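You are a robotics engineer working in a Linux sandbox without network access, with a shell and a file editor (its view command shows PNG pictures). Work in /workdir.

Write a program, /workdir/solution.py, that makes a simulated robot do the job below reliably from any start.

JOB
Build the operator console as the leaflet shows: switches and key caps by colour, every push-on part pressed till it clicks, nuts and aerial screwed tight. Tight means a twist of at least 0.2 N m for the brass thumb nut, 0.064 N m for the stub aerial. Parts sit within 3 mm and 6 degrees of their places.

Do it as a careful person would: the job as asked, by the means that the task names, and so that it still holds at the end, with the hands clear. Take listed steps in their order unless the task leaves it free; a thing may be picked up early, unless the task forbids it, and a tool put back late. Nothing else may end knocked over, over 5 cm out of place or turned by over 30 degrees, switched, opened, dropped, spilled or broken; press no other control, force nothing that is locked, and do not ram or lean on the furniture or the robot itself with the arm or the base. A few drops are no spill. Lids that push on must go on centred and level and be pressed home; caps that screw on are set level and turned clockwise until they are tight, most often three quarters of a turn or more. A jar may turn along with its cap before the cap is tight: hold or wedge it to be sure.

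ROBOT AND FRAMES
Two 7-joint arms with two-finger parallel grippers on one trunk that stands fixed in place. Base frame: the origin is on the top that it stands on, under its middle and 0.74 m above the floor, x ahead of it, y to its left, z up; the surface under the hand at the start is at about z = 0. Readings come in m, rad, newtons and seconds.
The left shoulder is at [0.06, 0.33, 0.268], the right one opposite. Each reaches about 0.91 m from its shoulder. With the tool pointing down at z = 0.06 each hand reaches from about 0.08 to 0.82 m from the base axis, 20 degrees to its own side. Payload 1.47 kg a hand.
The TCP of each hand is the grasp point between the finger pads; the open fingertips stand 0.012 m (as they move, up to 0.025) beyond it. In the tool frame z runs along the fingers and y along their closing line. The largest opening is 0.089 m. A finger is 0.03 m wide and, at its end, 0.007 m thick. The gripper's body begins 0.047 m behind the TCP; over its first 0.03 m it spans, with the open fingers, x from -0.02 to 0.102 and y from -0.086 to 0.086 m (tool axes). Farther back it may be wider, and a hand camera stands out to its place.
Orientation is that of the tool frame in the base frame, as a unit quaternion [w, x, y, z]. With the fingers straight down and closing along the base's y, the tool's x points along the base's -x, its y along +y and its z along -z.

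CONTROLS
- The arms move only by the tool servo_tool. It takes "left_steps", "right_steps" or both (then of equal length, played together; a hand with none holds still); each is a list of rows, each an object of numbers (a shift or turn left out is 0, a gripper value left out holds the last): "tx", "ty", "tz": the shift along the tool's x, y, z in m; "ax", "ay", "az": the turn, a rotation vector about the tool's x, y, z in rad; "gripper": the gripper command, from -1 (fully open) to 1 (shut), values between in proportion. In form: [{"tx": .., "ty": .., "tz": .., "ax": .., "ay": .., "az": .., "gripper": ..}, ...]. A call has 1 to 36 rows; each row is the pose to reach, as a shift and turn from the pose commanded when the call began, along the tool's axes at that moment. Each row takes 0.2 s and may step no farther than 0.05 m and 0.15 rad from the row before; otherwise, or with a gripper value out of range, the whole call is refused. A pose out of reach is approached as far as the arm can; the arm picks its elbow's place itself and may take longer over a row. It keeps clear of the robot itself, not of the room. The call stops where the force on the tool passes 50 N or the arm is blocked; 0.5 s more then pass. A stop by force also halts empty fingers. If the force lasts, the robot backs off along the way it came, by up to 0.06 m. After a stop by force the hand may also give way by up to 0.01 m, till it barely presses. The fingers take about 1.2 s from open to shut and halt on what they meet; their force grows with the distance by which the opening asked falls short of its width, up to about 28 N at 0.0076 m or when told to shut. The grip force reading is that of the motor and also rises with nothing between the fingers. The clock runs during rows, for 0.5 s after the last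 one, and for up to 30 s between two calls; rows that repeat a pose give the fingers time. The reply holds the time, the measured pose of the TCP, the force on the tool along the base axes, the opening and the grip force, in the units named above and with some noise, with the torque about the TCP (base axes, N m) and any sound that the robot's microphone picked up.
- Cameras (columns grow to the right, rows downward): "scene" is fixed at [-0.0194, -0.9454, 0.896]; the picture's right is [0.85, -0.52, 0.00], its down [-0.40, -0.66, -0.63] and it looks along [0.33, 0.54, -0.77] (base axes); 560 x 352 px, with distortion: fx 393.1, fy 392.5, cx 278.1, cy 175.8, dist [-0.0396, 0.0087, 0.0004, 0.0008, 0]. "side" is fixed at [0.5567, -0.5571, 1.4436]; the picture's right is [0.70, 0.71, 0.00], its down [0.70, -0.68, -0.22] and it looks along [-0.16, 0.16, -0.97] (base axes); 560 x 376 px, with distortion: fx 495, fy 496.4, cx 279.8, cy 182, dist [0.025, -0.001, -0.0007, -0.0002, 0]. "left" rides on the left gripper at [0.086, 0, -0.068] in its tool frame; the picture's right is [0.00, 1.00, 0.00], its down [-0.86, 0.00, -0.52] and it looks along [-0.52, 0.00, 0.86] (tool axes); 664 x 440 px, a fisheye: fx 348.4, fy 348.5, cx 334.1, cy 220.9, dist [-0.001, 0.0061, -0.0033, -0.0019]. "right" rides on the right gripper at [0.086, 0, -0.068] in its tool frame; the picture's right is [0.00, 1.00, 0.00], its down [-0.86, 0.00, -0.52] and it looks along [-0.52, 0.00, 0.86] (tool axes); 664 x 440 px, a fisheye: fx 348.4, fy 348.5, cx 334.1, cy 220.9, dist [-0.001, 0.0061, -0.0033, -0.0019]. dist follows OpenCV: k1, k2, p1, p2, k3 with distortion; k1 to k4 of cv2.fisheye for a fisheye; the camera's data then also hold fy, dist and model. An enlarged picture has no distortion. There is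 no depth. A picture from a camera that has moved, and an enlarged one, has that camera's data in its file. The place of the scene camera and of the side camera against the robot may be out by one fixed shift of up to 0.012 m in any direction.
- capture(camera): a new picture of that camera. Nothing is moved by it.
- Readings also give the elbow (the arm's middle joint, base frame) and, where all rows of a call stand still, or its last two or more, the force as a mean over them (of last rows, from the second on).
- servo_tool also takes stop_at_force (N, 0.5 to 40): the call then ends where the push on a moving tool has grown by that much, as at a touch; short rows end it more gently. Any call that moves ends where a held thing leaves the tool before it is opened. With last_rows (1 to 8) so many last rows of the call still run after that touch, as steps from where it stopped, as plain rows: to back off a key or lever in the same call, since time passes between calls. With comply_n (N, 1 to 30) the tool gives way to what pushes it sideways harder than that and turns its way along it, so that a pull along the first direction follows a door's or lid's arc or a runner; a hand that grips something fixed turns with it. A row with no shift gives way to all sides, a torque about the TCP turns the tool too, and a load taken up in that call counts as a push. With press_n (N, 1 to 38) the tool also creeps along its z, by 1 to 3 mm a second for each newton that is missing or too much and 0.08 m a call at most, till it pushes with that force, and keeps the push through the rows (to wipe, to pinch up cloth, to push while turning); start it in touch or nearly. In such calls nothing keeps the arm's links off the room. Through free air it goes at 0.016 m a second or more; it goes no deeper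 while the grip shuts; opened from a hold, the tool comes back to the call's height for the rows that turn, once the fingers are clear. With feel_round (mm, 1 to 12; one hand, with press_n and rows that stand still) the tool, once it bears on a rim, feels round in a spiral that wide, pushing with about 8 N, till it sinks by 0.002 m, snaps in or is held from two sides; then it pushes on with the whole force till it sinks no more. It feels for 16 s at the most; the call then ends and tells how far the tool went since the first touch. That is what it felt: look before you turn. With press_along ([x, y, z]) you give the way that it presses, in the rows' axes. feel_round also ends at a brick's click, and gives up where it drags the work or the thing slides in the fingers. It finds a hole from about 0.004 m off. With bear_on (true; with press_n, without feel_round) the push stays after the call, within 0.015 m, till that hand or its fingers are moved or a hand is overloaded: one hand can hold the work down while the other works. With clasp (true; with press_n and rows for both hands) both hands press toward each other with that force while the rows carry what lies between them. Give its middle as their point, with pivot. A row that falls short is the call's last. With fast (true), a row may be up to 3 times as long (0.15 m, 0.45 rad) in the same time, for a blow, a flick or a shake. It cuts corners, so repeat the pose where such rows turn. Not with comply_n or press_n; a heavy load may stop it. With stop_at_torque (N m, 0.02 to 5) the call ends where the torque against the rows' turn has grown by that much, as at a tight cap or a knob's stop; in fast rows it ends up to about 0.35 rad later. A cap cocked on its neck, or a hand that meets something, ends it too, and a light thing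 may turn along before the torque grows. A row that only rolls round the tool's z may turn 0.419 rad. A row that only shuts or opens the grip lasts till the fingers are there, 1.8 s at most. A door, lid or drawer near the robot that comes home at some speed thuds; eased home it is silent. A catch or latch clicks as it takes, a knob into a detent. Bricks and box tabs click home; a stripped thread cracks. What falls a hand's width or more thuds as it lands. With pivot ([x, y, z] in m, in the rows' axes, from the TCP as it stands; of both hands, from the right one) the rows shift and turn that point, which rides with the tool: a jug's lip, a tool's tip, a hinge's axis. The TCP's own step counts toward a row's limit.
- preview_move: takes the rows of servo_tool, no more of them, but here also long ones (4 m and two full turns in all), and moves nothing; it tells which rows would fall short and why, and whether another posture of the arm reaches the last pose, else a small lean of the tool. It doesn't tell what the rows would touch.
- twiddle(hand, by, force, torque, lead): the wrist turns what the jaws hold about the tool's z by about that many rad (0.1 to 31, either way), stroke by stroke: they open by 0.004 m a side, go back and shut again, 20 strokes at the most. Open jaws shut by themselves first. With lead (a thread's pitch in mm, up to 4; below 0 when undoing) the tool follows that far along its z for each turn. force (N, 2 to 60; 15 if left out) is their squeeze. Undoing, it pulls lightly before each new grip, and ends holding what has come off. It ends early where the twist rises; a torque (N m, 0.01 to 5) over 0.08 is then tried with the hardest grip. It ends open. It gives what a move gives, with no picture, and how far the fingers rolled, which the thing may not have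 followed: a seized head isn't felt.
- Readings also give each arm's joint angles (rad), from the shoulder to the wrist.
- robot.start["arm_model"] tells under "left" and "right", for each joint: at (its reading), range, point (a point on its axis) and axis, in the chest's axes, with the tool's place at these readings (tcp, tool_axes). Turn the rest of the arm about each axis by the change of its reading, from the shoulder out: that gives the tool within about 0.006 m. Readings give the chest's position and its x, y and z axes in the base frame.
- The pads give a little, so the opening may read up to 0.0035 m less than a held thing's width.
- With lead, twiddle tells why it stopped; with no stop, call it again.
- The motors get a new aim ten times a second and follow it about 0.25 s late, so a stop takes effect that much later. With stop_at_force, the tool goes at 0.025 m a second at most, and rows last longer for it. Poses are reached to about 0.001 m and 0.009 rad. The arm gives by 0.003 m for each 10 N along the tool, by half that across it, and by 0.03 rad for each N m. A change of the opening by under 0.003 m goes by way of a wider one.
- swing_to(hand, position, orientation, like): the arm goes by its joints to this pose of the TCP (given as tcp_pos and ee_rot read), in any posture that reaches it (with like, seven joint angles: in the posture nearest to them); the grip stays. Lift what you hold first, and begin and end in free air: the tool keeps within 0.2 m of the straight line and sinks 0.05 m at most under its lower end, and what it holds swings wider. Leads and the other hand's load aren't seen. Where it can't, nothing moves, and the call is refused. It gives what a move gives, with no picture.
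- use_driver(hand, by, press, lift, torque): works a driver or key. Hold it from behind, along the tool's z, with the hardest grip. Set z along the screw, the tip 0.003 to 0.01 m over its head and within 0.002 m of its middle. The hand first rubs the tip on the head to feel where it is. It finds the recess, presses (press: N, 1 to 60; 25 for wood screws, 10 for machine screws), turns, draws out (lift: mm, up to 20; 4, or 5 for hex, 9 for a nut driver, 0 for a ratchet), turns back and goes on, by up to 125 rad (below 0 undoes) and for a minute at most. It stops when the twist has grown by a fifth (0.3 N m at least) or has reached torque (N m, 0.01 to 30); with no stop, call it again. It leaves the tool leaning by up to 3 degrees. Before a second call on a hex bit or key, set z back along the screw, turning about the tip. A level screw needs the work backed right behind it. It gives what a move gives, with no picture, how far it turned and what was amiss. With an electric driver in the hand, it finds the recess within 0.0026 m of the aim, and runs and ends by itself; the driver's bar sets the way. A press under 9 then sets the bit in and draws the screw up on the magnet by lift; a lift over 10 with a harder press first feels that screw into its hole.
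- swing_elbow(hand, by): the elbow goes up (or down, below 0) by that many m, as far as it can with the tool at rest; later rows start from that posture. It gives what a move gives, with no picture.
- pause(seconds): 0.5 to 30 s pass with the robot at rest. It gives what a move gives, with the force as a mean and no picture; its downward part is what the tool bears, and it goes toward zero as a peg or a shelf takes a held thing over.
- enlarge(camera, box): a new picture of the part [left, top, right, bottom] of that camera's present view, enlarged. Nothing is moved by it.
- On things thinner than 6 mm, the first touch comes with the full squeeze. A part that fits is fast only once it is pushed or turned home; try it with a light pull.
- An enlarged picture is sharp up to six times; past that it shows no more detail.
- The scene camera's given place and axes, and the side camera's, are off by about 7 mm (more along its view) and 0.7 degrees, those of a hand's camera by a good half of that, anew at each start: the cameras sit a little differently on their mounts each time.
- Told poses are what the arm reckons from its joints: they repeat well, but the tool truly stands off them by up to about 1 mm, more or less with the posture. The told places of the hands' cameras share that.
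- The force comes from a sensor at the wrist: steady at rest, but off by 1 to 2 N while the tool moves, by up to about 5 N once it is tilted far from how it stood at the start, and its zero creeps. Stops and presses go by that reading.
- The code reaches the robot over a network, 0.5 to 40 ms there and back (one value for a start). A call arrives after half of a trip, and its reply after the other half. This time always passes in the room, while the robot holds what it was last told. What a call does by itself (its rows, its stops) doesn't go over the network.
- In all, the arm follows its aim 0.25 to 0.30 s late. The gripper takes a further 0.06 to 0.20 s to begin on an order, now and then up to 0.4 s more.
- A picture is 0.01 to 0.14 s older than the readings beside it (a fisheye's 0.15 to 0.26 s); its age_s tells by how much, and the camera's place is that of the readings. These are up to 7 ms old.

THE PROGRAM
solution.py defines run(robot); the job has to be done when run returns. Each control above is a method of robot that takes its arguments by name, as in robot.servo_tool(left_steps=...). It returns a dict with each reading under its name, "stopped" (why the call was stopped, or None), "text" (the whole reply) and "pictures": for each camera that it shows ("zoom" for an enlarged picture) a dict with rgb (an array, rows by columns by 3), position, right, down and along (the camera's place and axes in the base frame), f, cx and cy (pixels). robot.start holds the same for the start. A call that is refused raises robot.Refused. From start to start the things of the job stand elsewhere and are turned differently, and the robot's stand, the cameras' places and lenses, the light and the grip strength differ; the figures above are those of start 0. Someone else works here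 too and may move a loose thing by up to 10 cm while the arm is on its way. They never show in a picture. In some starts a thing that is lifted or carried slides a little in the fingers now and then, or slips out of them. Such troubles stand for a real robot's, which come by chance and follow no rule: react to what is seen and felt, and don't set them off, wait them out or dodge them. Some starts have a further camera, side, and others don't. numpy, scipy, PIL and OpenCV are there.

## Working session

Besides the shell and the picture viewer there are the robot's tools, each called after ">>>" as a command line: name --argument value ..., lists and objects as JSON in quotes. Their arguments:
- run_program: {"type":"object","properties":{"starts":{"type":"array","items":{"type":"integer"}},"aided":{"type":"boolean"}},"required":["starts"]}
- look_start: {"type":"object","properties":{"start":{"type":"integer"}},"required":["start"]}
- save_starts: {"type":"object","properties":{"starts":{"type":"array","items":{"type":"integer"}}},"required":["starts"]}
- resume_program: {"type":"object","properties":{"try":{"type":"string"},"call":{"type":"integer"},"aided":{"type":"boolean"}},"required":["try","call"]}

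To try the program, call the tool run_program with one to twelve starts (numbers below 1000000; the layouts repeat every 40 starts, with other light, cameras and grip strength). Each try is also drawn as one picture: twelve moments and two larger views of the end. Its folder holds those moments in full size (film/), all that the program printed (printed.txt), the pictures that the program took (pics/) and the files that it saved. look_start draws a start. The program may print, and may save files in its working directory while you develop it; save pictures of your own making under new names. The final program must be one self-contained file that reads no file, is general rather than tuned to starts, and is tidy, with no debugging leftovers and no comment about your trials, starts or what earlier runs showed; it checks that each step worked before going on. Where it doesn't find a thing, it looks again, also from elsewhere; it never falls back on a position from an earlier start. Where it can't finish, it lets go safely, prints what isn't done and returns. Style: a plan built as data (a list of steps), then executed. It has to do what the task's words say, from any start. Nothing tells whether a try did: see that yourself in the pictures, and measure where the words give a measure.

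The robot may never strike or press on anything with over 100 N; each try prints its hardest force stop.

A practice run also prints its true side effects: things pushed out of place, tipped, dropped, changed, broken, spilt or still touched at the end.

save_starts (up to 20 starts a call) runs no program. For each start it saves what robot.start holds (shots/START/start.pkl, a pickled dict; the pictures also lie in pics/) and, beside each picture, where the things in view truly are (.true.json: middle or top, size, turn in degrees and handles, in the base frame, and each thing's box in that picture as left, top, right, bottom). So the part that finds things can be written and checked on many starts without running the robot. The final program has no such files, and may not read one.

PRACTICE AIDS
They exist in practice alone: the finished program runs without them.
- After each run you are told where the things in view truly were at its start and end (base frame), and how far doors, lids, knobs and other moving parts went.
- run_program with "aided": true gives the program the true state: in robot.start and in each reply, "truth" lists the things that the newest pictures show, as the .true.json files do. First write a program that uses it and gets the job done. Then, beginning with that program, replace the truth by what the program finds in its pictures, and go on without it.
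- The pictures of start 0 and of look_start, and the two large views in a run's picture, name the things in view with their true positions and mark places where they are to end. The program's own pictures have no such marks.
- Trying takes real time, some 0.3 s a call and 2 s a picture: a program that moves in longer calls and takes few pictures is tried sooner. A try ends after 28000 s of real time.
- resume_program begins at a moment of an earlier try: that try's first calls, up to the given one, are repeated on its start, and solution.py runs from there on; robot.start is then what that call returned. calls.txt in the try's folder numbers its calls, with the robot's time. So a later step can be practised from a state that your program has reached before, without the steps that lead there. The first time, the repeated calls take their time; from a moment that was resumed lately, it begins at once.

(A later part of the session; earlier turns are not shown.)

```bash
cd /workdir; sed -n 290,372p src/e_job.py; cat src/d_bench.py
```

```text
        kind = thing.kind
        corner = (0.0048 if kind.large else 0.0025) + FINGER_HALF * abs(np.sin(pitch)) + aside * np.sin(pitch)
        tips = apply(thing.place, kind.hold) + [0, 0, max(kind.tips, corner)]
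        stance = np.r_[tips - apply(tool_at([0, 0, 0, heading, pitch]), [aside, 0, fingertip_reach(width)]),
                       heading, pitch]
        path = np.array([raised(stance, by) for by in (0, 0.012, 0.03, 0.07)])
        spare = hand.reach_to_spare(path)
        if spare < 0 or (gap := self.gaps(hand, path, width + JAW_PLAY, without=thing).min()) < NARROW:
            return None
        cost = 3 * max(0, 1 - gap / ROOMY) + max(0, 1 - spare / 0.04)
        cost += 0.15 * abs(hand.twist(stance)) + self.random.uniform(0, 0.2)
        for failed in self.failed_grasps:
            if failed.hand is hand and norm(failed.stance[:2] - stance[:2]) < 0.03:
                cost += 1 + 1.5 * (abs(np.sin(failed.stance[3] - heading)) < 0.4) + 0.7 * (failed.stance[4] == pitch)
        place = pose(*thing.middle, yaw_of(thing.place) if kind.turns in (1, 2) else heading)
        return Grasp(hand, stance, Thing(thing.name, inv(tool_at(stance)) @ place, stray=thing.stray), width, cost)

    def grasps(self, hand, thing, pitches):
        """The ways in which the hand can take the thing from where it stands."""
        kind = thing.kind
        count = 2 * len(kind.widths) if kind.turns else 16
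        for index in range(count):
            heading = yaw_of(thing.place) * bool(kind.turns) + index * 2 * np.pi / count
            for pitch in pitches:
                # A leaning finger takes the part nearer to its lower corner.
                aside = 0 if kind.large else -0.016 * pitch
                if grasp := self.grasp(hand, thing, heading, pitch, aside, kind.widths[index % len(kind.widths)]):
                    grasp.cost += 2 * abs(pitch) + 0.6 * (kind.large and index % 2)
                    yield grasp

    def seatings(self, hand, step, load, width):
        """The stances, best first, in which the hand can bring a part so held to its seat."""
        options, count = [], load.kind.turns or 12
        for turn in np.arange(count) * 2 * np.pi / count:
            stance = stance_of(self.bench.shell.place @ step.place @ pose(0, 0, 0, turn) @ inv(load.place))
            # The fingertips are meant to end just over the seat's rim, so that gap is left out.
            path = np.array([raised(stance, by) for by in (0.004, 0.012, 0.03, 0.06)])
            spare = hand.reach_to_spare(path)
            if spare > 0 and (gap := self.gaps(hand, path, width + 0.006).min()) > 0:
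                ease = abs(hand.twist(stance)) * (1 if step.fixing == 'screw' else 0.15)
                options.append((3 * max(0, 1 - gap / 0.006) + max(0, 1 - spare / 0.06) + ease, stance))
        return sorted(options, key=lambda option: option[0])

    def direct_grasps(self, hand, thing, step):
        """The grasps from which the part can go straight to its seat."""
        seatings = None
        for grasp in self.grasps(hand, thing, (0, 0.25, -0.25) if thing.kind.large else (0,)):
            if seatings is None or thing.kind.turns in (1, 2):
                seatings = self.seatings(hand, step, grasp.load, grasp.width)
            if seatings:
                grasp.load.stray, grasp.seating = False, seatings[0][0] + 0.3 * hand.resting
                yield grasp

    def tipping_grasps(self, hand, thing):
        """The grasps of a toppled part from which it can be put down so that it falls a quarter turn on."""
        kind, count = thing.kind, thing.kind.turns or 16
        ahead = min(0.009, FINGER_HALF + 0.003 - kind.size[0] / 2)
        pitch = -min(0.3, (kind.tips - 0.0025) / (FINGER_HALF + ahead))
        tool = tool_at([0, 0, 0, 0, TIPPING_PITCH])
        corner = apply(tool, [-FINGER_HALF, 0, fingertip_reach(kind.widths[0])])
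        for heading in yaw_of(thing.place) + np.arange(count) * 2 * np.pi / count:
            facing = Thing(thing.name, pose(*thing.middle, heading))
            if grasp := self.grasp(hand, thing, heading, pitch, -ahead, kind.widths[0]):
                points = apply(tool @ inv(tool_at(grasp.stance)) @ facing.place, kind.points)
                landing = pose(*points.mean(0)[:2], min(points[:, 2].min(), corner[2] - 0.002))
                grasp.load = Thing(kind.tipped, inv(tool) @ landing, stray=True)
                yield grasp

    def onward_grasps(self, thing, step):
        """The grasps, best first, that bring the part to its seat or, if it is toppled, nearer to upright."""
        if abs(thing.middle[2]) > MM:
            return []
        options = [grasp for hand in self.hands for grasp in (
            self.tipping_grasps(hand, thing) if thing.kind.tipped else self.direct_grasps(hand, thing, step))]
        return sorted(options, key=lambda grasp: grasp.cost + grasp.seating)

    def any_grasps(self, thing):
        options = [grasp for hand in self.hands for grasp in self.grasps(hand, thing, (0, 0.25, -0.25, 0.5, -0.5))]
        return sorted(options, key=lambda grasp: grasp.cost)

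    # ---- handling

    def approach(self, thing, grasp):
# ------------------------------------------------------------------------------ the bench

ROBOT_FEET = [Solid('white', (0, 210), 112, (60, y)) for y in (-330, 330)] + [
    Solid('white', (0, 20), 132, (60, y)) for y in (-330, 330)] + [Solid('black', (0, 600), 110)]
WALL = [Solid('white', (0, 900), (3000, 200), (0, 555))]       # in the shell's frame
SURE_ENOUGH = 0.3       # the least score with which a sighting counts as a part


class Bench:
    """What is known to stand where."""

    def __init__(self):
        self.shell = None
        self.fitted = [Thing('shell', np.eye(4))]       # the console, in the shell's frame
        self.things = []        # loose parts, and whatever else must not be touched

    @property
    def deck(self):
        """The uppermost large part of the console."""
        return [part for part in self.fitted if part.kind.large][-1]

    def named(self, part):
        """The sightings of a loose part, the likeliest first; amid clutter they are less likely."""
        def likelihood(thing):
            amid = any(other.name == 'clutter' for other in self.near(thing.middle, 0.13))
            return thing.score - 0.2 * (amid and thing.score < 0.65)

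        return sorted((thing for thing in self.things if thing.part == part), key=likelihood, reverse=True)

    def near(self, point, radius):
        """The small things within the radius of the point."""
        return [thing for thing in self.things
                if not thing.kind.large and norm(thing.middle[:2] - point[:2]) < radius]

    def forget(self, things):
        self.things = [thing for thing in self.things if thing not in things]

    def console(self, without=None):
        return [(part.kind.solids, self.shell.place @ part.place)
                for part in self.fitted if part is not without]

    def screens(self):
        """The large things, which can hide small ones."""
        scene = [(ROBOT_FEET, np.eye(4))] + [thing.body for thing in self.things if thing.kind.large]
        return scene + [body for body, part in zip(self.console(), self.fitted) if part.kind.large]

    def scene(self, without=None):
        scene = [(ROBOT_FEET, np.eye(4))] + [thing.body for thing in self.things if thing is not without]
        return scene + ([(WALL, self.shell.place), *self.console()] if self.shell else [])

    def clearances(self, centres, radii, without=None):
        """For each set of spheres, the least gap between them and everything on the bench."""
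        radii = np.broadcast_to(radii, centres.shape[:2])
        # The spheres of the arm, which are the large ones, keep well off the bench itself too.
        gaps = np.where(radii > 0.04, np.minimum(centres[..., 2] - radii - 0.02, 0.03), 0.03)
        for solids, place in self.scene(without):
            local = apply(inv(place), centres)
            for solid in solids:
                near = local[..., 2] - radii < solid.top + 0.03
                if near.any():
                    gaps[near] = np.minimum(gaps[near], solid.distance(local[near]) - radii[near])
        return gaps.min(1)

    def floor_at(self, point):
        """The spot of the console or bench on which something dropped over the point would land."""
        depth, _ = cast(self.console(), np.r_[point[:2], 1], np.array([[0, 0, -1.0]]))
        return np.r_[point[:2], max(1 - depth[0], 0)]

    def find_large(self, name, views, near=None, height=0.0, spread=ON_BENCH):
        """Searches a mosaic of the views for a large thing; None if it is not there."""
        points, seen = mosaic(views, (0.38, -0.17), 0.8, 0.004, height + 0.005)
        points, seen = points[100:-100] - [0, 0, 0.005], seen[100:-100]
        yaws, allowed = np.arange(0, 2 * np.pi, 0.1) if KINDS[name].turns else [0], 1
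        if near is not None:
            allowed = norm(points - near, axis=-1) < 0.16
        elif self.shell:
            allowed = norm(points - self.shell.middle, axis=-1) < 0.72
        # Glare can make the board lighter than the bench, so it is sought by its hue.
        found = guesses(name, points, seen, yaws, allowed, (name != 'board', 1, 1))
        for thing in found:
            nearest = min(views, key=lambda view: norm(view.eye - thing.middle))
            thing.place, agreed = align([nearest], [thing.body], spread, 0.012, 0.005)
            thing.score *= 0.4 if name == 'ball' else agreed
        best = max(found, key=lambda thing: thing.score)
        return best if best.score > 0.2 else None

    def note_large(self, views):
        for name in ('ball', 'board', 'plate'):
            if thing := self.find_large(name, views):
                self.forget(self.named(name))
                self.things.append(thing)

    def note_fallen(self, view, name):
        """Notes a large part if the view shows it, be it flat on the bench or askew on something."""
        flat = self.find_large(name, [view])
        found = [flat, *(self.find_large(name, [view], None, height, ASKEW) for height in (0.01, 0.035))]
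        trace('fallen', *[_d(t) + str(step_of(t.place)[2:5].round(3)) for t in found if t], view=view, bodies=[t.body for t in found if t])
        if best := max(filter(None, found), key=lambda thing: thing.score + 0.15 * (thing is flat), default=None):
            best.stray = best is not flat
            self.things.append(best)

    def note_leaflet(self, views):
        """Finds the leaflet, which stands behind the shell in the arms' way."""
        leaflet = Thing('leaflet', self.shell.place @ pose(0.02, 0.3))
        views = sorted(views, key=lambda view: norm(view.eye - leaflet.middle))[:4]
        leaflet.place = leaflet_pose(views, leaflet.place)
        leaflet.place, leaflet.score = align(views, [leaflet.body], ON_BENCH, 0.004, 0.005)
        self.forget(self.named('leaflet'))
        self.things.append(leaflet)
        return leaflet

    def note(self, thing):
        """Takes a sighting in, unless a surer one claims the same spot."""
        rivals = [other for other in self.near(thing.middle, 0.03) if 'clutter' in (thing.name, other.name)
                  or norm(other.middle - thing.middle) < 0.018]
        if all(other.score < thing.score for other in rivals):
            self.forget(rivals)
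            self.things.append(thing)

    def scan(self, view, middle, half):
        """Notes the small things that the view shows on the bench."""
        spots = striking_spots(view, middle, half)
        spots = spots[view.sees(spots, self.screens(), 15)]
        for solids, place in self.screens():
            spots = spots[self.apart(solids, place, spots)]
        for spot in spots[norm(spots - self.shell.middle, axis=1) < 0.72]:
            thing = recognise(view, spot * [1, 1, 0], self.screens())
            if thing.score < SURE_ENOUGH:
                colour = view.colours(view.pixels(spot[None, None]))[0, 0]
                if norm(features(colour)[1:]) < 0.45 and colour.mean() < 1.45:
                    continue
                thing = Thing('clutter', pose(*spot[:2]), 0)
            self.note(thing)

    def comb(self, view, part, middle, half):
        """Notes a stray part if the view shows it, any way up, on the bench or on the console."""
        scene = [view.fingers, *self.console(),
                 *(thing.body for thing in self.things if thing.kind.large or thing.score > 0.45)]
        tiles = [self.floor_at(tile) for tile in grid(middle, half, 0.05).reshape(-1, 3)]
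        found = [resemblance(view, tile, name, 0.03) for tile in tiles for name in attitudes(part)]
        sightings = []
        for thing in sorted(found, key=lambda thing: -thing.score)[:25]:
            thing = resemblance(view, self.floor_at(thing.middle), thing.name)
            if view.sees(thing.middle[None], border=15)[0]:
                thing.place, agreed = align([view], [thing.body], ON_BENCH, 0.003, 0.0015, self.screens())
                thing.score = agreed * novelty(view, thing, scene)
                sightings.append(thing)
        trace('comb', *map(_d, sorted(sightings, key=lambda thing: -thing.score)[:6]), view=view, bodies=[t.body for t in sorted(sightings, key=lambda thing: -thing.score)[:1]])
        best = max(sightings, key=lambda thing: thing.score, default=None)
        if best and best.score > 0.2:
            best.stray = True
            self.note(best)

    def review(self, view, middle, half):
        """Lets a close view overrule what was known of the small things that it shows."""
        known = self.near(middle, half)
        spots = np.array([thing.middle + [0, 0, 0.01] for thing in known]).reshape(-1, 3)
        for thing, shown in zip(known, view.sees(spots, self.screens(), 60)):
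            if shown:
                self.forget([thing])
                if thing.name != 'clutter' and (again := self.confirm(view, thing)):
                    self.things.append(again)
        self.scan(view, middle, half)

    def confirm(self, view, thing):
        """The small part as the view shows it near its known place; None if it is not there."""
        seen = recognise(view, thing.middle, self.screens(), attitudes(thing.part))
        if seen.score < 0.5 and not thing.stray:
            seen = max(seen, recognise(view, thing.middle, self.screens()), key=lambda seen: seen.score)
        seen.stray = thing.stray
        return seen if seen.part == thing.part and seen.score > SURE_ENOUGH / 2 else None

    @staticmethod
    def apart(solids, place, spots):
        """Which of the spots are not over or right beside the solids' footprint."""
        local = apply(inv(place), spots) * [1, 1, 0]
        return np.all([solid.distance(local + [0, 0, solid.low[2]]) > 0.008 for solid in solids], 0)
```

```bash
cd /workdir; cat src/c_hand.py
```

```text
# ------------------------------------------------------------------------------ the hands
# A stance is (x, y, z, heading, pitch) of the TCP. At pitch 0 the fingers point straight down;
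# they close across the heading, and the camera looks along it.

WIDEST = 0.0887
FINGER_HALF = 0.0155    # half the width of a finger
SHOULDER_HEIGHT, UPPER_ARM, FOREARM = 0.268, 0.298, 0.351
ARM_GIVE = 0.0003       # metres for each newton along the tool
LOOK_ANGLE = 0.36       # between the fingers and the middle of the camera's free view


class Mishap(Exception):
    """Something did not go as it should; the step is tried again."""


class Loss(Mishap):
    """A part is no longer where it was."""

    def __init__(self, thing):
        super().__init__(f'the {thing.part} is no longer where it was')
        self.thing = thing


class Impasse(Exception):
    """The job cannot be carried on."""


def tools_at(stances):
    stances = np.atleast_2d(stances)
    tools = np.tile(np.eye(4), (len(stances), 1, 1))
    tools[:, :3, :3] = Rotation.from_euler('ZY', stances[:, 3:] + [0, np.pi]).as_matrix()
    tools[:, :3, 3] = stances[:, :3]
    return tools


def tool_at(stance):
    return tools_at(stance)[0]


def stance_of(tool):
    heading = np.arctan2(-tool[0, 1], tool[1, 1])
    lean = tool[:2, 2] @ [np.cos(heading), np.sin(heading)]
    return np.r_[tool[:3, 3], heading, np.arctan2(-lean, -tool[2, 2])]


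def raised(stance, by):
    return stance + [0, 0, by, 0, 0]


def vantage(point, distance, heading, pitch):
    """The stance from which the camera has the point in the middle of its free view."""
    tool = tool_at([0, 0, 0, heading, pitch])
    sight = tool[:3, :3] @ [-np.sin(LOOK_ANGLE), 0, np.cos(LOOK_ANGLE)]
    return np.r_[point - distance * sight - apply(tool, Lens.NOMINAL[:3, 3]), heading, pitch]


def hand_spheres(opening):
    """Spheres (x, y, z, radius, in the tool frame) that cover the gripper and its camera."""
    tip, half = fingertip_reach(opening) / MM, opening / MM / 2
    finger = [(x, half + 3.6, tip - back, 3.7) for x in (-12, -6, 0, 6, 12) for back in (3.6, 11)]
    finger += [(x, half + 6.5, tip - back, 6.5) for x in (-9, 9) for back in (22, 33)]
    finger += [(x, half + 11.5, tip - back, 5) for x in (-3, 3) for back in (13, 20)]
    finger += [(0, half + 9, tip - 30, 9)]
    finger += [(0, half + 14, tip - 52, 15), (0, half + 27, tip - 76, 16)]
    finger += [(0, 26, z, 28) for z in (-72, -105, -135)]
    body = [(0, 0, -72, 28), (0, 0, -150, 42), (0, 0, -185, 52), (0, 0, -245, 45),
            (-36, 0, -100, 29), (92, 0, -83, 21), (60, 0, -105, 12)]
    return np.vstack([finger, np.multiply(finger, [1, -1, 1, 1]), body]) * MM


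def load_spheres(name, held):
    """Spheres (in the tool frame) that cover a held part."""
    kind = KINDS[name]
    half = kind.size[:2] / 2
    radius = 0.006 if kind.large else norm(half) if kind.turns else half[0]
    points = [(0, 0, radius)]
    if kind.large:
        points = [(x, y, 0.003) for x in np.linspace(-half[0], half[0], 15)
                  for y in np.linspace(-half[1], half[1], 9)]
    return np.c_[apply(held, points), np.full(len(points), radius)]


class Hand:
    """One arm with its gripper and camera."""

    def __init__(self, robot, name):
        self.robot, self.name, self.reading = robot, name, robot.start
        self.side = 1 if name == 'left' else -1
        self.shoulder = np.array([0.06, 0.33 * self.side])
        self.lens = Lens()
        self.fisheye = robot.capture(camera=name)['pictures'][name]
        self.aim = self.tool
        self.load = None        # the held part, with its pose in the tool frame
        self.span = 0.0         # the opening with which it was taken
        self.clicked = False
        outward = 1.2 * self.side
        self.rest = np.r_[self.shoulder + 0.5 * np.array([np.cos(outward), np.sin(outward)]),
                          0.36, outward + np.pi, 0]

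    def read(self, key):
        return np.array(self.reading[f'{self.name}_{key}'])

    @property
    def tool(self):
        tool = pose(*self.read('tcp_pos'))
        tool[:3, :3] = Rotation.from_quat(np.roll(self.read('ee_rot'), -1)).as_matrix()
        return tool

    @property
    def stance(self):
        return stance_of(self.aim)

    @property
    def opening(self):
        return float(self.read('gripper_width'))

    @property
    def resting(self):
        return norm(self.aim[:3, 3] - self.rest[:3]) < 0.02

    @property
    def contorted(self):
        """Whether the upper arm has rolled too far for the elbow to be swung back."""
        return abs(self.read('joint angles')[2]) > QUARTER

    @property
    def miss(self):
        """How far the tool is from where it was sent."""
        return step_of(inv(self.aim) @ self.tool)

    def bearing(self, places):
        offset = np.asarray(places)[..., :2] - self.shoulder
        return np.arctan2(offset[..., 1], offset[..., 0])

    def twist(self, stances):
        """About how far the last joint is from the middle of its range."""
        return wrap(stances[..., 3] - self.bearing(stances) - np.pi)

    def wrists(self, tools):
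        """Where the forearm ends, from the shoulder, for each pose of the tool."""
        heads = tools[:, :3] @ [0, 0, -0.25, 1] - [*self.shoulder, SHOULDER_HEIGHT]
        inward = np.cross(np.cross([0, 0, 1], heads), tools[:, :3, 2])
        return heads + 0.076 * inward / norm(inward, axis=1, keepdims=True)

    def reach_to_spare(self, stances):
        """How far the worst of the stances is from stretching or folding the arm, or meeting the other."""
        stances = np.atleast_2d(stances)
        if np.abs(self.twist(stances)).max() > 2.75:
            return -1.0
        span = norm(self.wrists(tools_at(stances)), axis=1)
        apart = norm(stances[:, :2] - self.shoulder * [1, -1], axis=1)
        return min(span.min() - 0.104, 0.64 - span.max(), apart.min() - 0.18)

    def spheres(self, stances, opening, load):
        """For each stance the centres, and the radii, of spheres that cover forearm, hand and load."""
        tools, local = tools_at(stances), hand_spheres(opening)
        if load:
            local = np.vstack([local, load_spheres(load.name, load.place)])
        centres = np.einsum('sij,kj->ski', tools[:, :3, :3], local[:, :3]) + tools[:, None, :3, 3]
        wrists = self.wrists(tools)
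        span = norm(wrists, axis=1, keepdims=True)
        along = (UPPER_ARM ** 2 - FOREARM ** 2 + span ** 2) / (2 * span)
        upward = [0, 0, 1] - wrists * wrists[:, 2:] / span ** 2
        upward *= np.sqrt(np.maximum(UPPER_ARM ** 2 - along ** 2, 0)) / norm(upward, axis=1, keepdims=True)
        forearms = np.linspace(wrists, wrists * along / span + upward, 7, axis=1)[:, :4]
        return (np.hstack([centres, forearms + [*self.shoulder, SHOULDER_HEIGHT]]),
                np.r_[local[:, 3], 0.055, 0.048, 0.048, 0.048])

    def between(self, stances, shift=0.04, turn=0.13):
        """Stances along straight lines through the given ones, never past the wrist's stop."""
        path = [stances[0]]
        for goal in stances[1:]:
            start = path[-1]
            swept = wrap(self.bearing(goal) - self.bearing(start)) + self.twist(goal) - self.twist(start)
            change = np.r_[goal[:3] - start[:3], swept, goal[4] - start[4]]
            count = int(max(norm(change[:3]) / shift, norm(change[3:]) / turn)) + 1
            path += [start + change * (i + 1) / count for i in range(count)]
        return np.array(path[1:])

    def rows(self, path):
        rows, turn = [], np.zeros(3)
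        for tool in tools_at(path):
            shift, short = np.split(step_of(inv(self.aim) @ tool), 2)
            # Past half a turn the rotation vector has to go on the long way round.
            ways = np.outer(1 + np.array([0, -1, 1]) * 2 * np.pi / (norm(short) + 1e-12), short)
            turn = ways[norm(ways - turn, axis=1).argmin()]
            rows.append(dict(zip(('tx', 'ty', 'tz', 'ax', 'ay', 'az'), np.r_[shift, turn].tolist())))
        return rows

    def can_follow(self, stances):
        path = self.between([self.stance, *stances], 0.15, 0.5)
        preview = self.robot.preview_move(**{f'{self.name}_steps': self.rows(path[:22])})
        return 'fall short' not in preview['text']

    def servo(self, rows, **options):
        self.reading = self.robot.servo_tool(**{f'{self.name}_steps': rows}, **options)
        self.clicked |= bool(re.search(r'^heard.*(snap|click)', self.reading['text'], re.MULTILINE))
        if self.load and self.opening < 0.7 * self.span:
            lost, self.aim = Thing(self.load.name, self.tool @ self.load.place), self.tool
            self.let_go(self.span - self.opening + 0.006)
            raise Loss(lost)

    def follow(self, stances, shift=0.04, **options):
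        """Moves through the stances; returns False if something stopped the hand."""
        path = self.between([self.stance, *stances], shift)
        for part in np.array_split(path, len(path) // 20 + 1):
            self.servo(self.rows([*part, part[-1]]), **options)
            self.aim = tool_at(part[-1])
            if not self.reading['stopped'] and norm(self.miss[:3]) > 0.0012:
                self.servo([{}])
            if self.reading['stopped'] or norm(self.miss[:3]) > 0.005:
                self.aim = self.tool
                return False
            # Rows count from the commanded pose, which the arm misses by a little each time.
            self.aim = self.aim @ nudge(0.3 * self.miss)
        return True

    def move(self, *stances, **options):
        if not self.follow(stances, **options):
            raise Mishap(f'the {self.name} hand was stopped on its way')

    def settle(self, stance):
        """Moves to the stance, and makes up for what the arm misses it by."""
        for _ in range(4):
            self.move(stance, shift=0.01)
            self.aim = self.tool
            if norm(self.aim[:2, 3] - stance[:2]) < 0.0003:
                break

    def swing(self, stance):
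        """Goes by the joints, into the arm's usual posture."""
        posture = [-self.side * self.bearing(stance), 0, 0, 1.9, 0, 1.3, self.side * self.twist(stance)]
        turn = Rotation.from_matrix(tool_at(stance)[:3, :3])
        self.reading = self.robot.swing_to(hand=self.name, position=stance[:3].tolist(),
                                           orientation=np.roll(turn.as_quat(), 1).tolist(),
                                           like=[float(angle) for angle in posture])
        self.aim = self.tool

    def lift_elbow(self):
        """Keeps the elbow from drifting out of the arm's usual posture."""
        if abs(np.sin(self.read('joint angles')[1:3]).prod()) > 0.2 and not self.contorted:
            with suppress(self.robot.Refused):
                self.reading = self.robot.swing_elbow(hand=self.name, by=0.3)
                self.aim = self.tool

    def set_jaws(self, opening):
        self.servo([dict(gripper=float(np.clip(1 - 2 * opening / WIDEST, -1, 1)))])

    def let_go(self, play):
        self.load = None
        self.set_jaws(self.opening + play)

    def press(self, force, **options):
        """Pushes straight down with the force, till there is a click or the hand sinks no more."""
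        for _ in range(4):
            height = self.tool[2, 3]
            down = (self.aim[:3, :3].T @ [0, 0, -1]).tolist()
            self.servo([{}] * 6, press_n=force, press_along=down, **options)
            self.aim = pose(0, 0, -ARM_GIVE * max(self.read('ft_force')[2], 0)) @ self.tool
            if options or self.clicked or height - self.tool[2, 3] < 0.0008:
                break

    def ease_off(self):
        self.follow([stance_of(self.tool)])

    def turn(self, angle, lead, torque):
        """Screws by strokes; returns how far the fingers rolled and whether the torque was reached."""
        self.reading = self.robot.twiddle(hand=self.name, by=angle, force=15, torque=torque, lead=lead)
        self.aim = self.tool
        rolled = re.search(r'fingers rolled: (-?[\d.]+)', self.reading['text'])
        return abs(float(rolled[1])) if rolled else 0.0, 'torque' in (self.reading['stopped'] or '')

    def look(self, point, radius):
        """An enlarged picture of what lies within the radius of the point."""
        self.reading = self.robot.pause(seconds=0.5)
        x, y, z = apply(inv(self.tool @ self.lens.mount), point)
        focal, aside = self.fisheye['f'], np.hypot(x, y) + 1e-9
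        middle = focal * np.arctan2(aside, z) * np.array([x, y]) / aside
        middle += self.fisheye['cx'], self.fisheye['cy']
        half, size = min(focal * np.arctan2(radius, norm([x, y, z])), 185), self.fisheye['rgb'].shape[1::-1]
        middle = np.clip(middle, half, np.array(size) - half)
        box = np.r_[middle - half, middle + half].astype(int).tolist()
        picture = self.robot.enlarge(camera=self.name, box=box)['pictures']['zoom']
        # The camera's axes are told more finely than the tool's.
        axes = np.c_[picture['right'], picture['down'], picture['along']] @ Lens.NOMINAL[:3, :3].T
        tool = self.tool
        tool[:3, :3] = Rotation.from_matrix(axes).as_matrix()
        return View(picture, tool, self.opening, self.lens)
```

```bash
cd /workdir; cat src/a_shapes.py
```

```text
"""Builds the operator console.

The hand cameras survey the bench, and every part is recognised and measured by matching a
simple solid model of it to the pictures. PLAN lists the leaflet's steps; each is carried out
by the hand that reaches best, and is checked by sight, touch and sound before the next one.
Lengths are in metres, except in the tables of shapes and steps, which are in millimetres.
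"""
import re
from contextlib import suppress
from copy import copy
from dataclasses import dataclass
from itertools import islice

import cv2
import numpy as np
from numpy.linalg import inv, norm
from scipy.spatial.transform import Rotation

MM = 0.001
QUARTER = np.pi / 2


# ------------------------------------------------------------------------------ geometry

def wrap(angle):
    return (angle + np.pi) % (2 * np.pi) - np.pi


def nudge(step):
    """The transform of a shift and a rotation vector."""
    out = np.eye(4)
    out[:3, 3] = step[:3]
    out[:3, :3] = Rotation.from_rotvec(step[3:]).as_matrix()
    return out


def step_of(transform):
    return np.r_[transform[:3, 3], Rotation.from_matrix(transform[:3, :3]).as_rotvec()]


def pose(x, y, z=0.0, yaw=0.0):
    return nudge(np.array([x, y, z, 0, 0, yaw]))


def yaw_of(transform):
    return np.arctan2(transform[1, 0], transform[0, 0])


def apply(transform, points):
    return np.asarray(points) @ transform[:3, :3].T + transform[:3, 3]


class Solid:
    """An upright box (size is a pair) or cylinder (size is a diameter), given in mm.

    It may be bored through, taper to another size at its top, and lean along y.
    """

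    def __init__(self, colour, heights, size, at=(0, 0), bore=None, top=None, lean=0):
        self.colour = colour
        self.round = np.ndim(size) == 0
        self.low = np.array([*at, heights[0]]) * MM
        self.high = np.array([at[0], at[1] + lean, heights[1]]) * MM
        walls = [(size, size if top is None else top)] + ([] if bore is None else [(bore, bore)])
        self.walls = [np.array([np.ones(2) * end for end in wall]) * MM / 2 for wall in walls]
        self.faces = [self.planes(wall) for wall in self.walls]
        self.bounds = self.planes([self.walls[0].max(0)] * 2)
        self.frame, self.top = np.eye(4), self.high[2]

    def turned(self, frame):
        """A copy of the solid in another attitude."""
        other = copy(self)
        other.bounds, *other.faces = (
            (normals @ frame[:3, :3].T, offsets - normals @ inv(frame)[:3, 3])
            for normals, offsets in [self.bounds, *self.faces])
        other.frame = frame
        other.top = other.outline(np.zeros(3), MM)[0][:, 2].max()
        return other

    def planes(self, wall):
        sides = 20 if self.round else 4
        angle = np.arange(sides) * 2 * np.pi / sides
        out = np.c_[np.cos(angle), np.sin(angle)]
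        low, high = (out @ end[:2] + (half[0] if self.round else np.abs(out) @ half)
                     for end, half in zip((self.low, self.high), wall))
        slope = (low - high) / (self.high[2] - self.low[2])
        normals = np.vstack([[0, 0, 1], [0, 0, -1], np.c_[out, slope]])
        offsets = np.r_[self.high[2], -self.low[2], low + slope * self.low[2]]
        length = norm(normals, axis=1)
        return normals / length[:, None], offsets / length

    def depth(self, eye, rays):
        """How far along each ray the solid begins; infinite where the ray misses it."""
        spans = []
        for normals, offsets in self.faces:
            rate = normals @ rays.T + 1e-15
            cut = (offsets - normals @ eye)[:, None] / rate
            spans.append((np.where(rate < 0, cut, -np.inf).max(0),
                          np.where(rate > 0, cut, np.inf).min(0)))
        enter, leave = spans[0]
        for into, out in spans[1:]:
            enter = np.where((into <= enter + 1e-9) & (out > enter), out + 1e-9, enter)
        return np.where((enter < leave) & (enter > 0), enter, np.inf)

    def shades(self, points):
        """The colours of points on the solid, which are lighter where it faces up."""
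        normals, offsets = self.faces[0]
        upward = (normals[:, 2:] * (normals @ points.T - offsets[:, None] > -1e-6)).max(0)
        dim = 0.4 if self.colour in ('steel', 'brass') else 0.55
        return np.outer(dim + (1 - dim) * upward ** 3, COLOURS[self.colour])

    def distance(self, points):
        """At least how far each point is from the solid; below zero inside it."""
        bounds, outer, *bore = (normals @ points.T - offsets[:, None]
                                for normals, offsets in [self.bounds, *self.faces])
        return np.max([bounds.max(0), outer.max(0), *(-wall[2:].max(0) for wall in bore)], 0)

    def outline(self, eye, gap):
        """Points along the edges and silhouette lines, with the lines' directions."""
        points, directions, lines = [], [], []
        for low, high in self.walls:
            if self.round:
                count = int(np.clip(2 * np.pi * low[0] / gap, 16, 60))
                angle = np.arange(count) * 2 * np.pi / count
                out = np.c_[np.cos(angle), np.sin(angle), 0 * angle]
                points += [self.low + out * low[0], self.high + out * high[0]]
                directions += [np.cross([0, 0, 1], out)] * 2
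                to_eye = apply(inv(self.frame), eye) - self.low
                radius = low[0] + (high[0] - low[0]) * to_eye[2] / (self.high[2] - self.low[2])
                if norm(to_eye[:2]) > abs(radius):
                    spread = np.arccos(radius / norm(to_eye[:2]))
                    for turn in np.arctan2(to_eye[1], to_eye[0]) + np.array([spread, -spread]):
                        out = np.array([np.cos(turn), np.sin(turn), 0])
                        lines.append((self.low + out * low[0], self.high + out * high[0]))
            else:
                signs = np.array([[1, 1, 0], [-1, 1, 0], [-1, -1, 0], [1, -1, 0]])
                foot, head = self.low + signs * [*low, 0], self.high + signs * [*high, 0]
                for i in range(4):
                    lines += [(foot[i], foot[i - 1]), (head[i], head[i - 1]), (foot[i], head[i])]
        for start, end in lines:
            length = norm(end - start)
            count = int(min(length / gap, 40))
            if count > 1:
                points.append(np.linspace(start, end, count + 2)[1:-1])
                directions.append(np.tile((end - start) / length, (count, 1)))
        return apply(self.frame, np.vstack(points)), np.vstack(directions) @ self.frame[:3, :3].T


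def cast(scene, eye, rays):
    """The depth and the colour that each ray meets in a scene, a list of (solids, pose)."""
    nearest, colours = np.full(len(rays), np.inf), np.ones((len(rays), 3))
    for solids, place in scene:
        start, ways = apply(inv(place), eye), rays @ place[:3, :3]
        for solid in solids:
            depth = solid.depth(start, ways)
            hit = depth < nearest
            if hit.any():
                nearest[hit] = depth[hit]
                colours[hit] = solid.shades(start + ways[hit] * depth[hit, None])
    return nearest, colours


# ------------------------------------------------------------------------------ the kit

# Colours as multiples of the bench's grey.
COLOURS = dict(
    black=(.25, .23, .23), grey=(1, .96, .96), steel=(1.2, 1.12, 1.08), white=(1.85, 1.8, 1.7),
    cream=(1.55, 1.43, 1.3), pcb=(.38, .68, .44), lcd=(.8, .9, .7), shade=(.75, .75, .75),
    red=(1.4, .25, .2), blue=(.25, .58, 1.25), yellow=(1.7, 1.25, .12), green=(.22, .9, .44),
    orange=(1.7, .69, .2), brass=(1.22, .78, .14), felt=(1.5, 1.55, .15))
KEYS = dict(red=64, blue=34, yellow=4, green=-26)


def mark(colour, height, size, at=(0, 0)):
    return Solid(colour, (height - .01, height + .02), size, at)


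def chamfered(colour, heights, size, at=(0, 0), chamfer=1):
    low, high = heights
    return [Solid(colour, (low, high - chamfer), size, at),
            Solid(colour, (high - chamfer, high), size, at, top=size - 2 * chamfer)]


@dataclass
class Kind:
    solids: list
    turns: int = 0          # yaws in which it looks the same; 0 if it is round
    widths: tuple = ()      # between jaws that close along its y and, if they may, its x
    tips: float = 0         # height of the fingertips over its foot
    hold: tuple = (0, 0)    # where the jaws take it
    large: bool = False
    tipped: str = ''        # what a toppled part becomes when it is tipped over towards its x

    def __post_init__(self):
        self.widths, self.tips = np.array(self.widths, ndmin=1) * MM, self.tips * MM
        self.hold = np.array([*self.hold, 0]) * MM
        self.points = np.vstack([solid.outline(np.zeros(3), MM)[0] for solid in self.solids])
        self.size = np.ptp(self.points, axis=0)

    def toppled(self, quarters, tipped):
        """The kind as it lies when it has fallen backwards by so many quarter turns."""
        frame = nudge(np.array([0, 0, 0, 0, -quarters * QUARTER, 0]))
        points = apply(frame, self.points)
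        size = np.ptp(points, axis=0)
        frame[:3, 3] = -points.min(0) - size * [0.5, 0.5, 0]
        return Kind([solid.turned(frame) for solid in self.solids], self.turns if quarters == 2 else 1,
                    size[1::-1] / MM, size[2] / MM / 2 - 3, tipped=tipped)


KINDS = {
    'shell': Kind([
        Solid('black', (3, 30.7), (259.8, 159.8), bore=(252.3, 152.3)),
        Solid('grey', (3, 8.6), (252.3, 152.3)),
        Solid('black', (8.6, 12.8), (56.5, 38.5), (0, 47), bore=(51.7, 33.7)),
        Solid('black', (3, 22), (20.8, 20.8), (60, 94)),
        *chamfered('brass', (22, 28.3), 5.8, (60, 94)),
        *(Solid('black', (8.6, 13.9), 27.1, (x, 47), bore=20.6) for x in (-68, 68)),
        *(Solid('grey', (8.6, 30.7), 14.1, (x, 30)) for x in (-112, 112)),
        *(solid for x in (-112, 112) for solid in chamfered('grey', (30.7, 42.7), 8.4, (x, 30))),
        *(solid for x in (-89, 89) for solid in chamfered('grey', (8.6, 21), 6, (x, -56)))],
        1, large=True),
    'board': Kind([
        Solid('pcb', (0, 3), (199.7, 79.6)),
        Solid('steel', (3, 16.3), (31.9, 19.8), (0, 19)),
        Solid('black', (3, 6.6), (34.1, 34.1), (-72, 4), bore=(29.2, 29.2)),
        Solid('cream', (3, 6.6), (25.2, 25.2), (68, 24), bore=(20.4, 20.4)),
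        *(Solid(colour, (3, 6.6), (21.1, 21.1), (x, -18), bore=(16.3, 16.3))
          for colour, x in KEYS.items())], 1, (20, 32), 6, (0, 19), True),
    'plate': Kind([
        Solid('cream', (0, 3), (260, 160)),
        Solid('black', (3, 17.4), (56.6, 27.2), (0, 6)),
        mark('lcd', 17.4, (48.2, 18.2), (0, 6)),
        mark('shade', 3, 22.1, (-72, -22)),
        mark('shade', 3, 14.1, (68, -2)),
        *(mark('shade', 3, 10.1, (x, 30)) for x in (-112, 112)),
        *(mark('shade', 3, 13.1, (x, -44)) for x in KEYS.values())], 1, (28, 57), 6, (0, 6), True),
    'leaflet': Kind([Solid('white', (0, 258), (422, 194), top=(422, 44), lean=75)], 1, large=True),
    'ball': Kind([Solid('shade', (0, 25), 70, top=92), Solid('felt', (25, 58), 66, top=56),
                  Solid('felt', (58, 74), 56, top=20)], large=True),
    'clutter': Kind([Solid('shade', (0, 40), 36)]),
    'motor': Kind([*chamfered('steel', (0, 18.6), 19.8, chamfer=0.85), Solid('brass', (18.6, 21.1), 12)],
                  0, 20, 7),
    'battery': Kind([Solid('blue', (0, 19.3), (31.2, 49.6)), mark('white', 19.3, (22.2, 40.1))],
                    2, (50, 32), 6.5),
    'encoder': Kind([Solid('cream', (0, 15.5), (19, 19)), *chamfered('steel', (15.5, 32.9), 6)],
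                    4, (19, 19), 6),
    'joystick': Kind([Solid('black', (0, 15.6), (27.7, 27.7)), Solid('steel', (15.6, 16.9), 22.2, top=7.9),
                      *chamfered('steel', (16.9, 35.7), 7.9)], 4, (28, 28), 6),
    'nut': Kind([Solid('brass', (0, 5), 18), Solid('brass', (5, 16.1), 25), mark('black', 16.1, 8.7)],
                0, 25.6, 5),
    'knob': Kind(chamfered('orange', (0, 16.3), 28, chamfer=0.85), 0, 28, 4),
    'grip': Kind([Solid('black', (0, 14), 17.8), Solid('black', (14, 16.3), 17.8, top=25),
                  Solid('black', (16.3, 30.8), 25), Solid('black', (30.8, 35.1), 25, top=21.1)], 0, 25, 16),
    'aerial': Kind([Solid('black', (0, 17), 18.5), Solid('black', (17, 45), 15.8, top=14.2),
                    Solid('black', (45, 49.4), 14.2, top=11)], 0, 18, 18),
    **{f'{colour} switch': Kind([Solid(colour, (0, 15.4), (14.9, 14.9)), *chamfered('white', (15.4, 30.8), 6)],
                                4, (15, 15), 6) for colour in KEYS},
    **{f'{colour} cap': Kind([Solid(colour, (0, 10.8), 20), Solid(colour, (10.8, 13), 20, top=18.2)],
                             0, 20, 3) for colour in KEYS},
}
SMALL_PARTS = [name for name, kind in KINDS.items() if kind.tips and not kind.large]
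KINDS.update({f'lying {name}': KINDS[name].toppled(1, name) for name in SMALL_PARTS})
KINDS.update({f'upturned {name}': KINDS[name].toppled(2, f'lying {name}') for name in SMALL_PARTS
              if 2 * KINDS[name].solids[-1].walls[0][1, 0] > 0.3 * KINDS[name].size[2]})


def attitudes(part):
    """The names of the ways in which the part can come to rest."""
    return [name for name in (part, f'lying {part}', f'upturned {part}') if name in KINDS]


@dataclass(eq=False)
class Thing:
    name: str
    place: np.ndarray
    score: float = 1.0
    stray: bool = False     # it has fallen or was tipped, so it may be any way up

    @property
    def kind(self):
        return KINDS[self.name]

    @property
    def part(self):
        """Its name, whichever way up it is."""
        return self.name.split(maxsplit=1)[1] if self.kind.tipped else self.name

    @property
    def body(self):
        return self.kind.solids, self.place

    @property
    def middle(self):
        return self.place[:3, 3]
```

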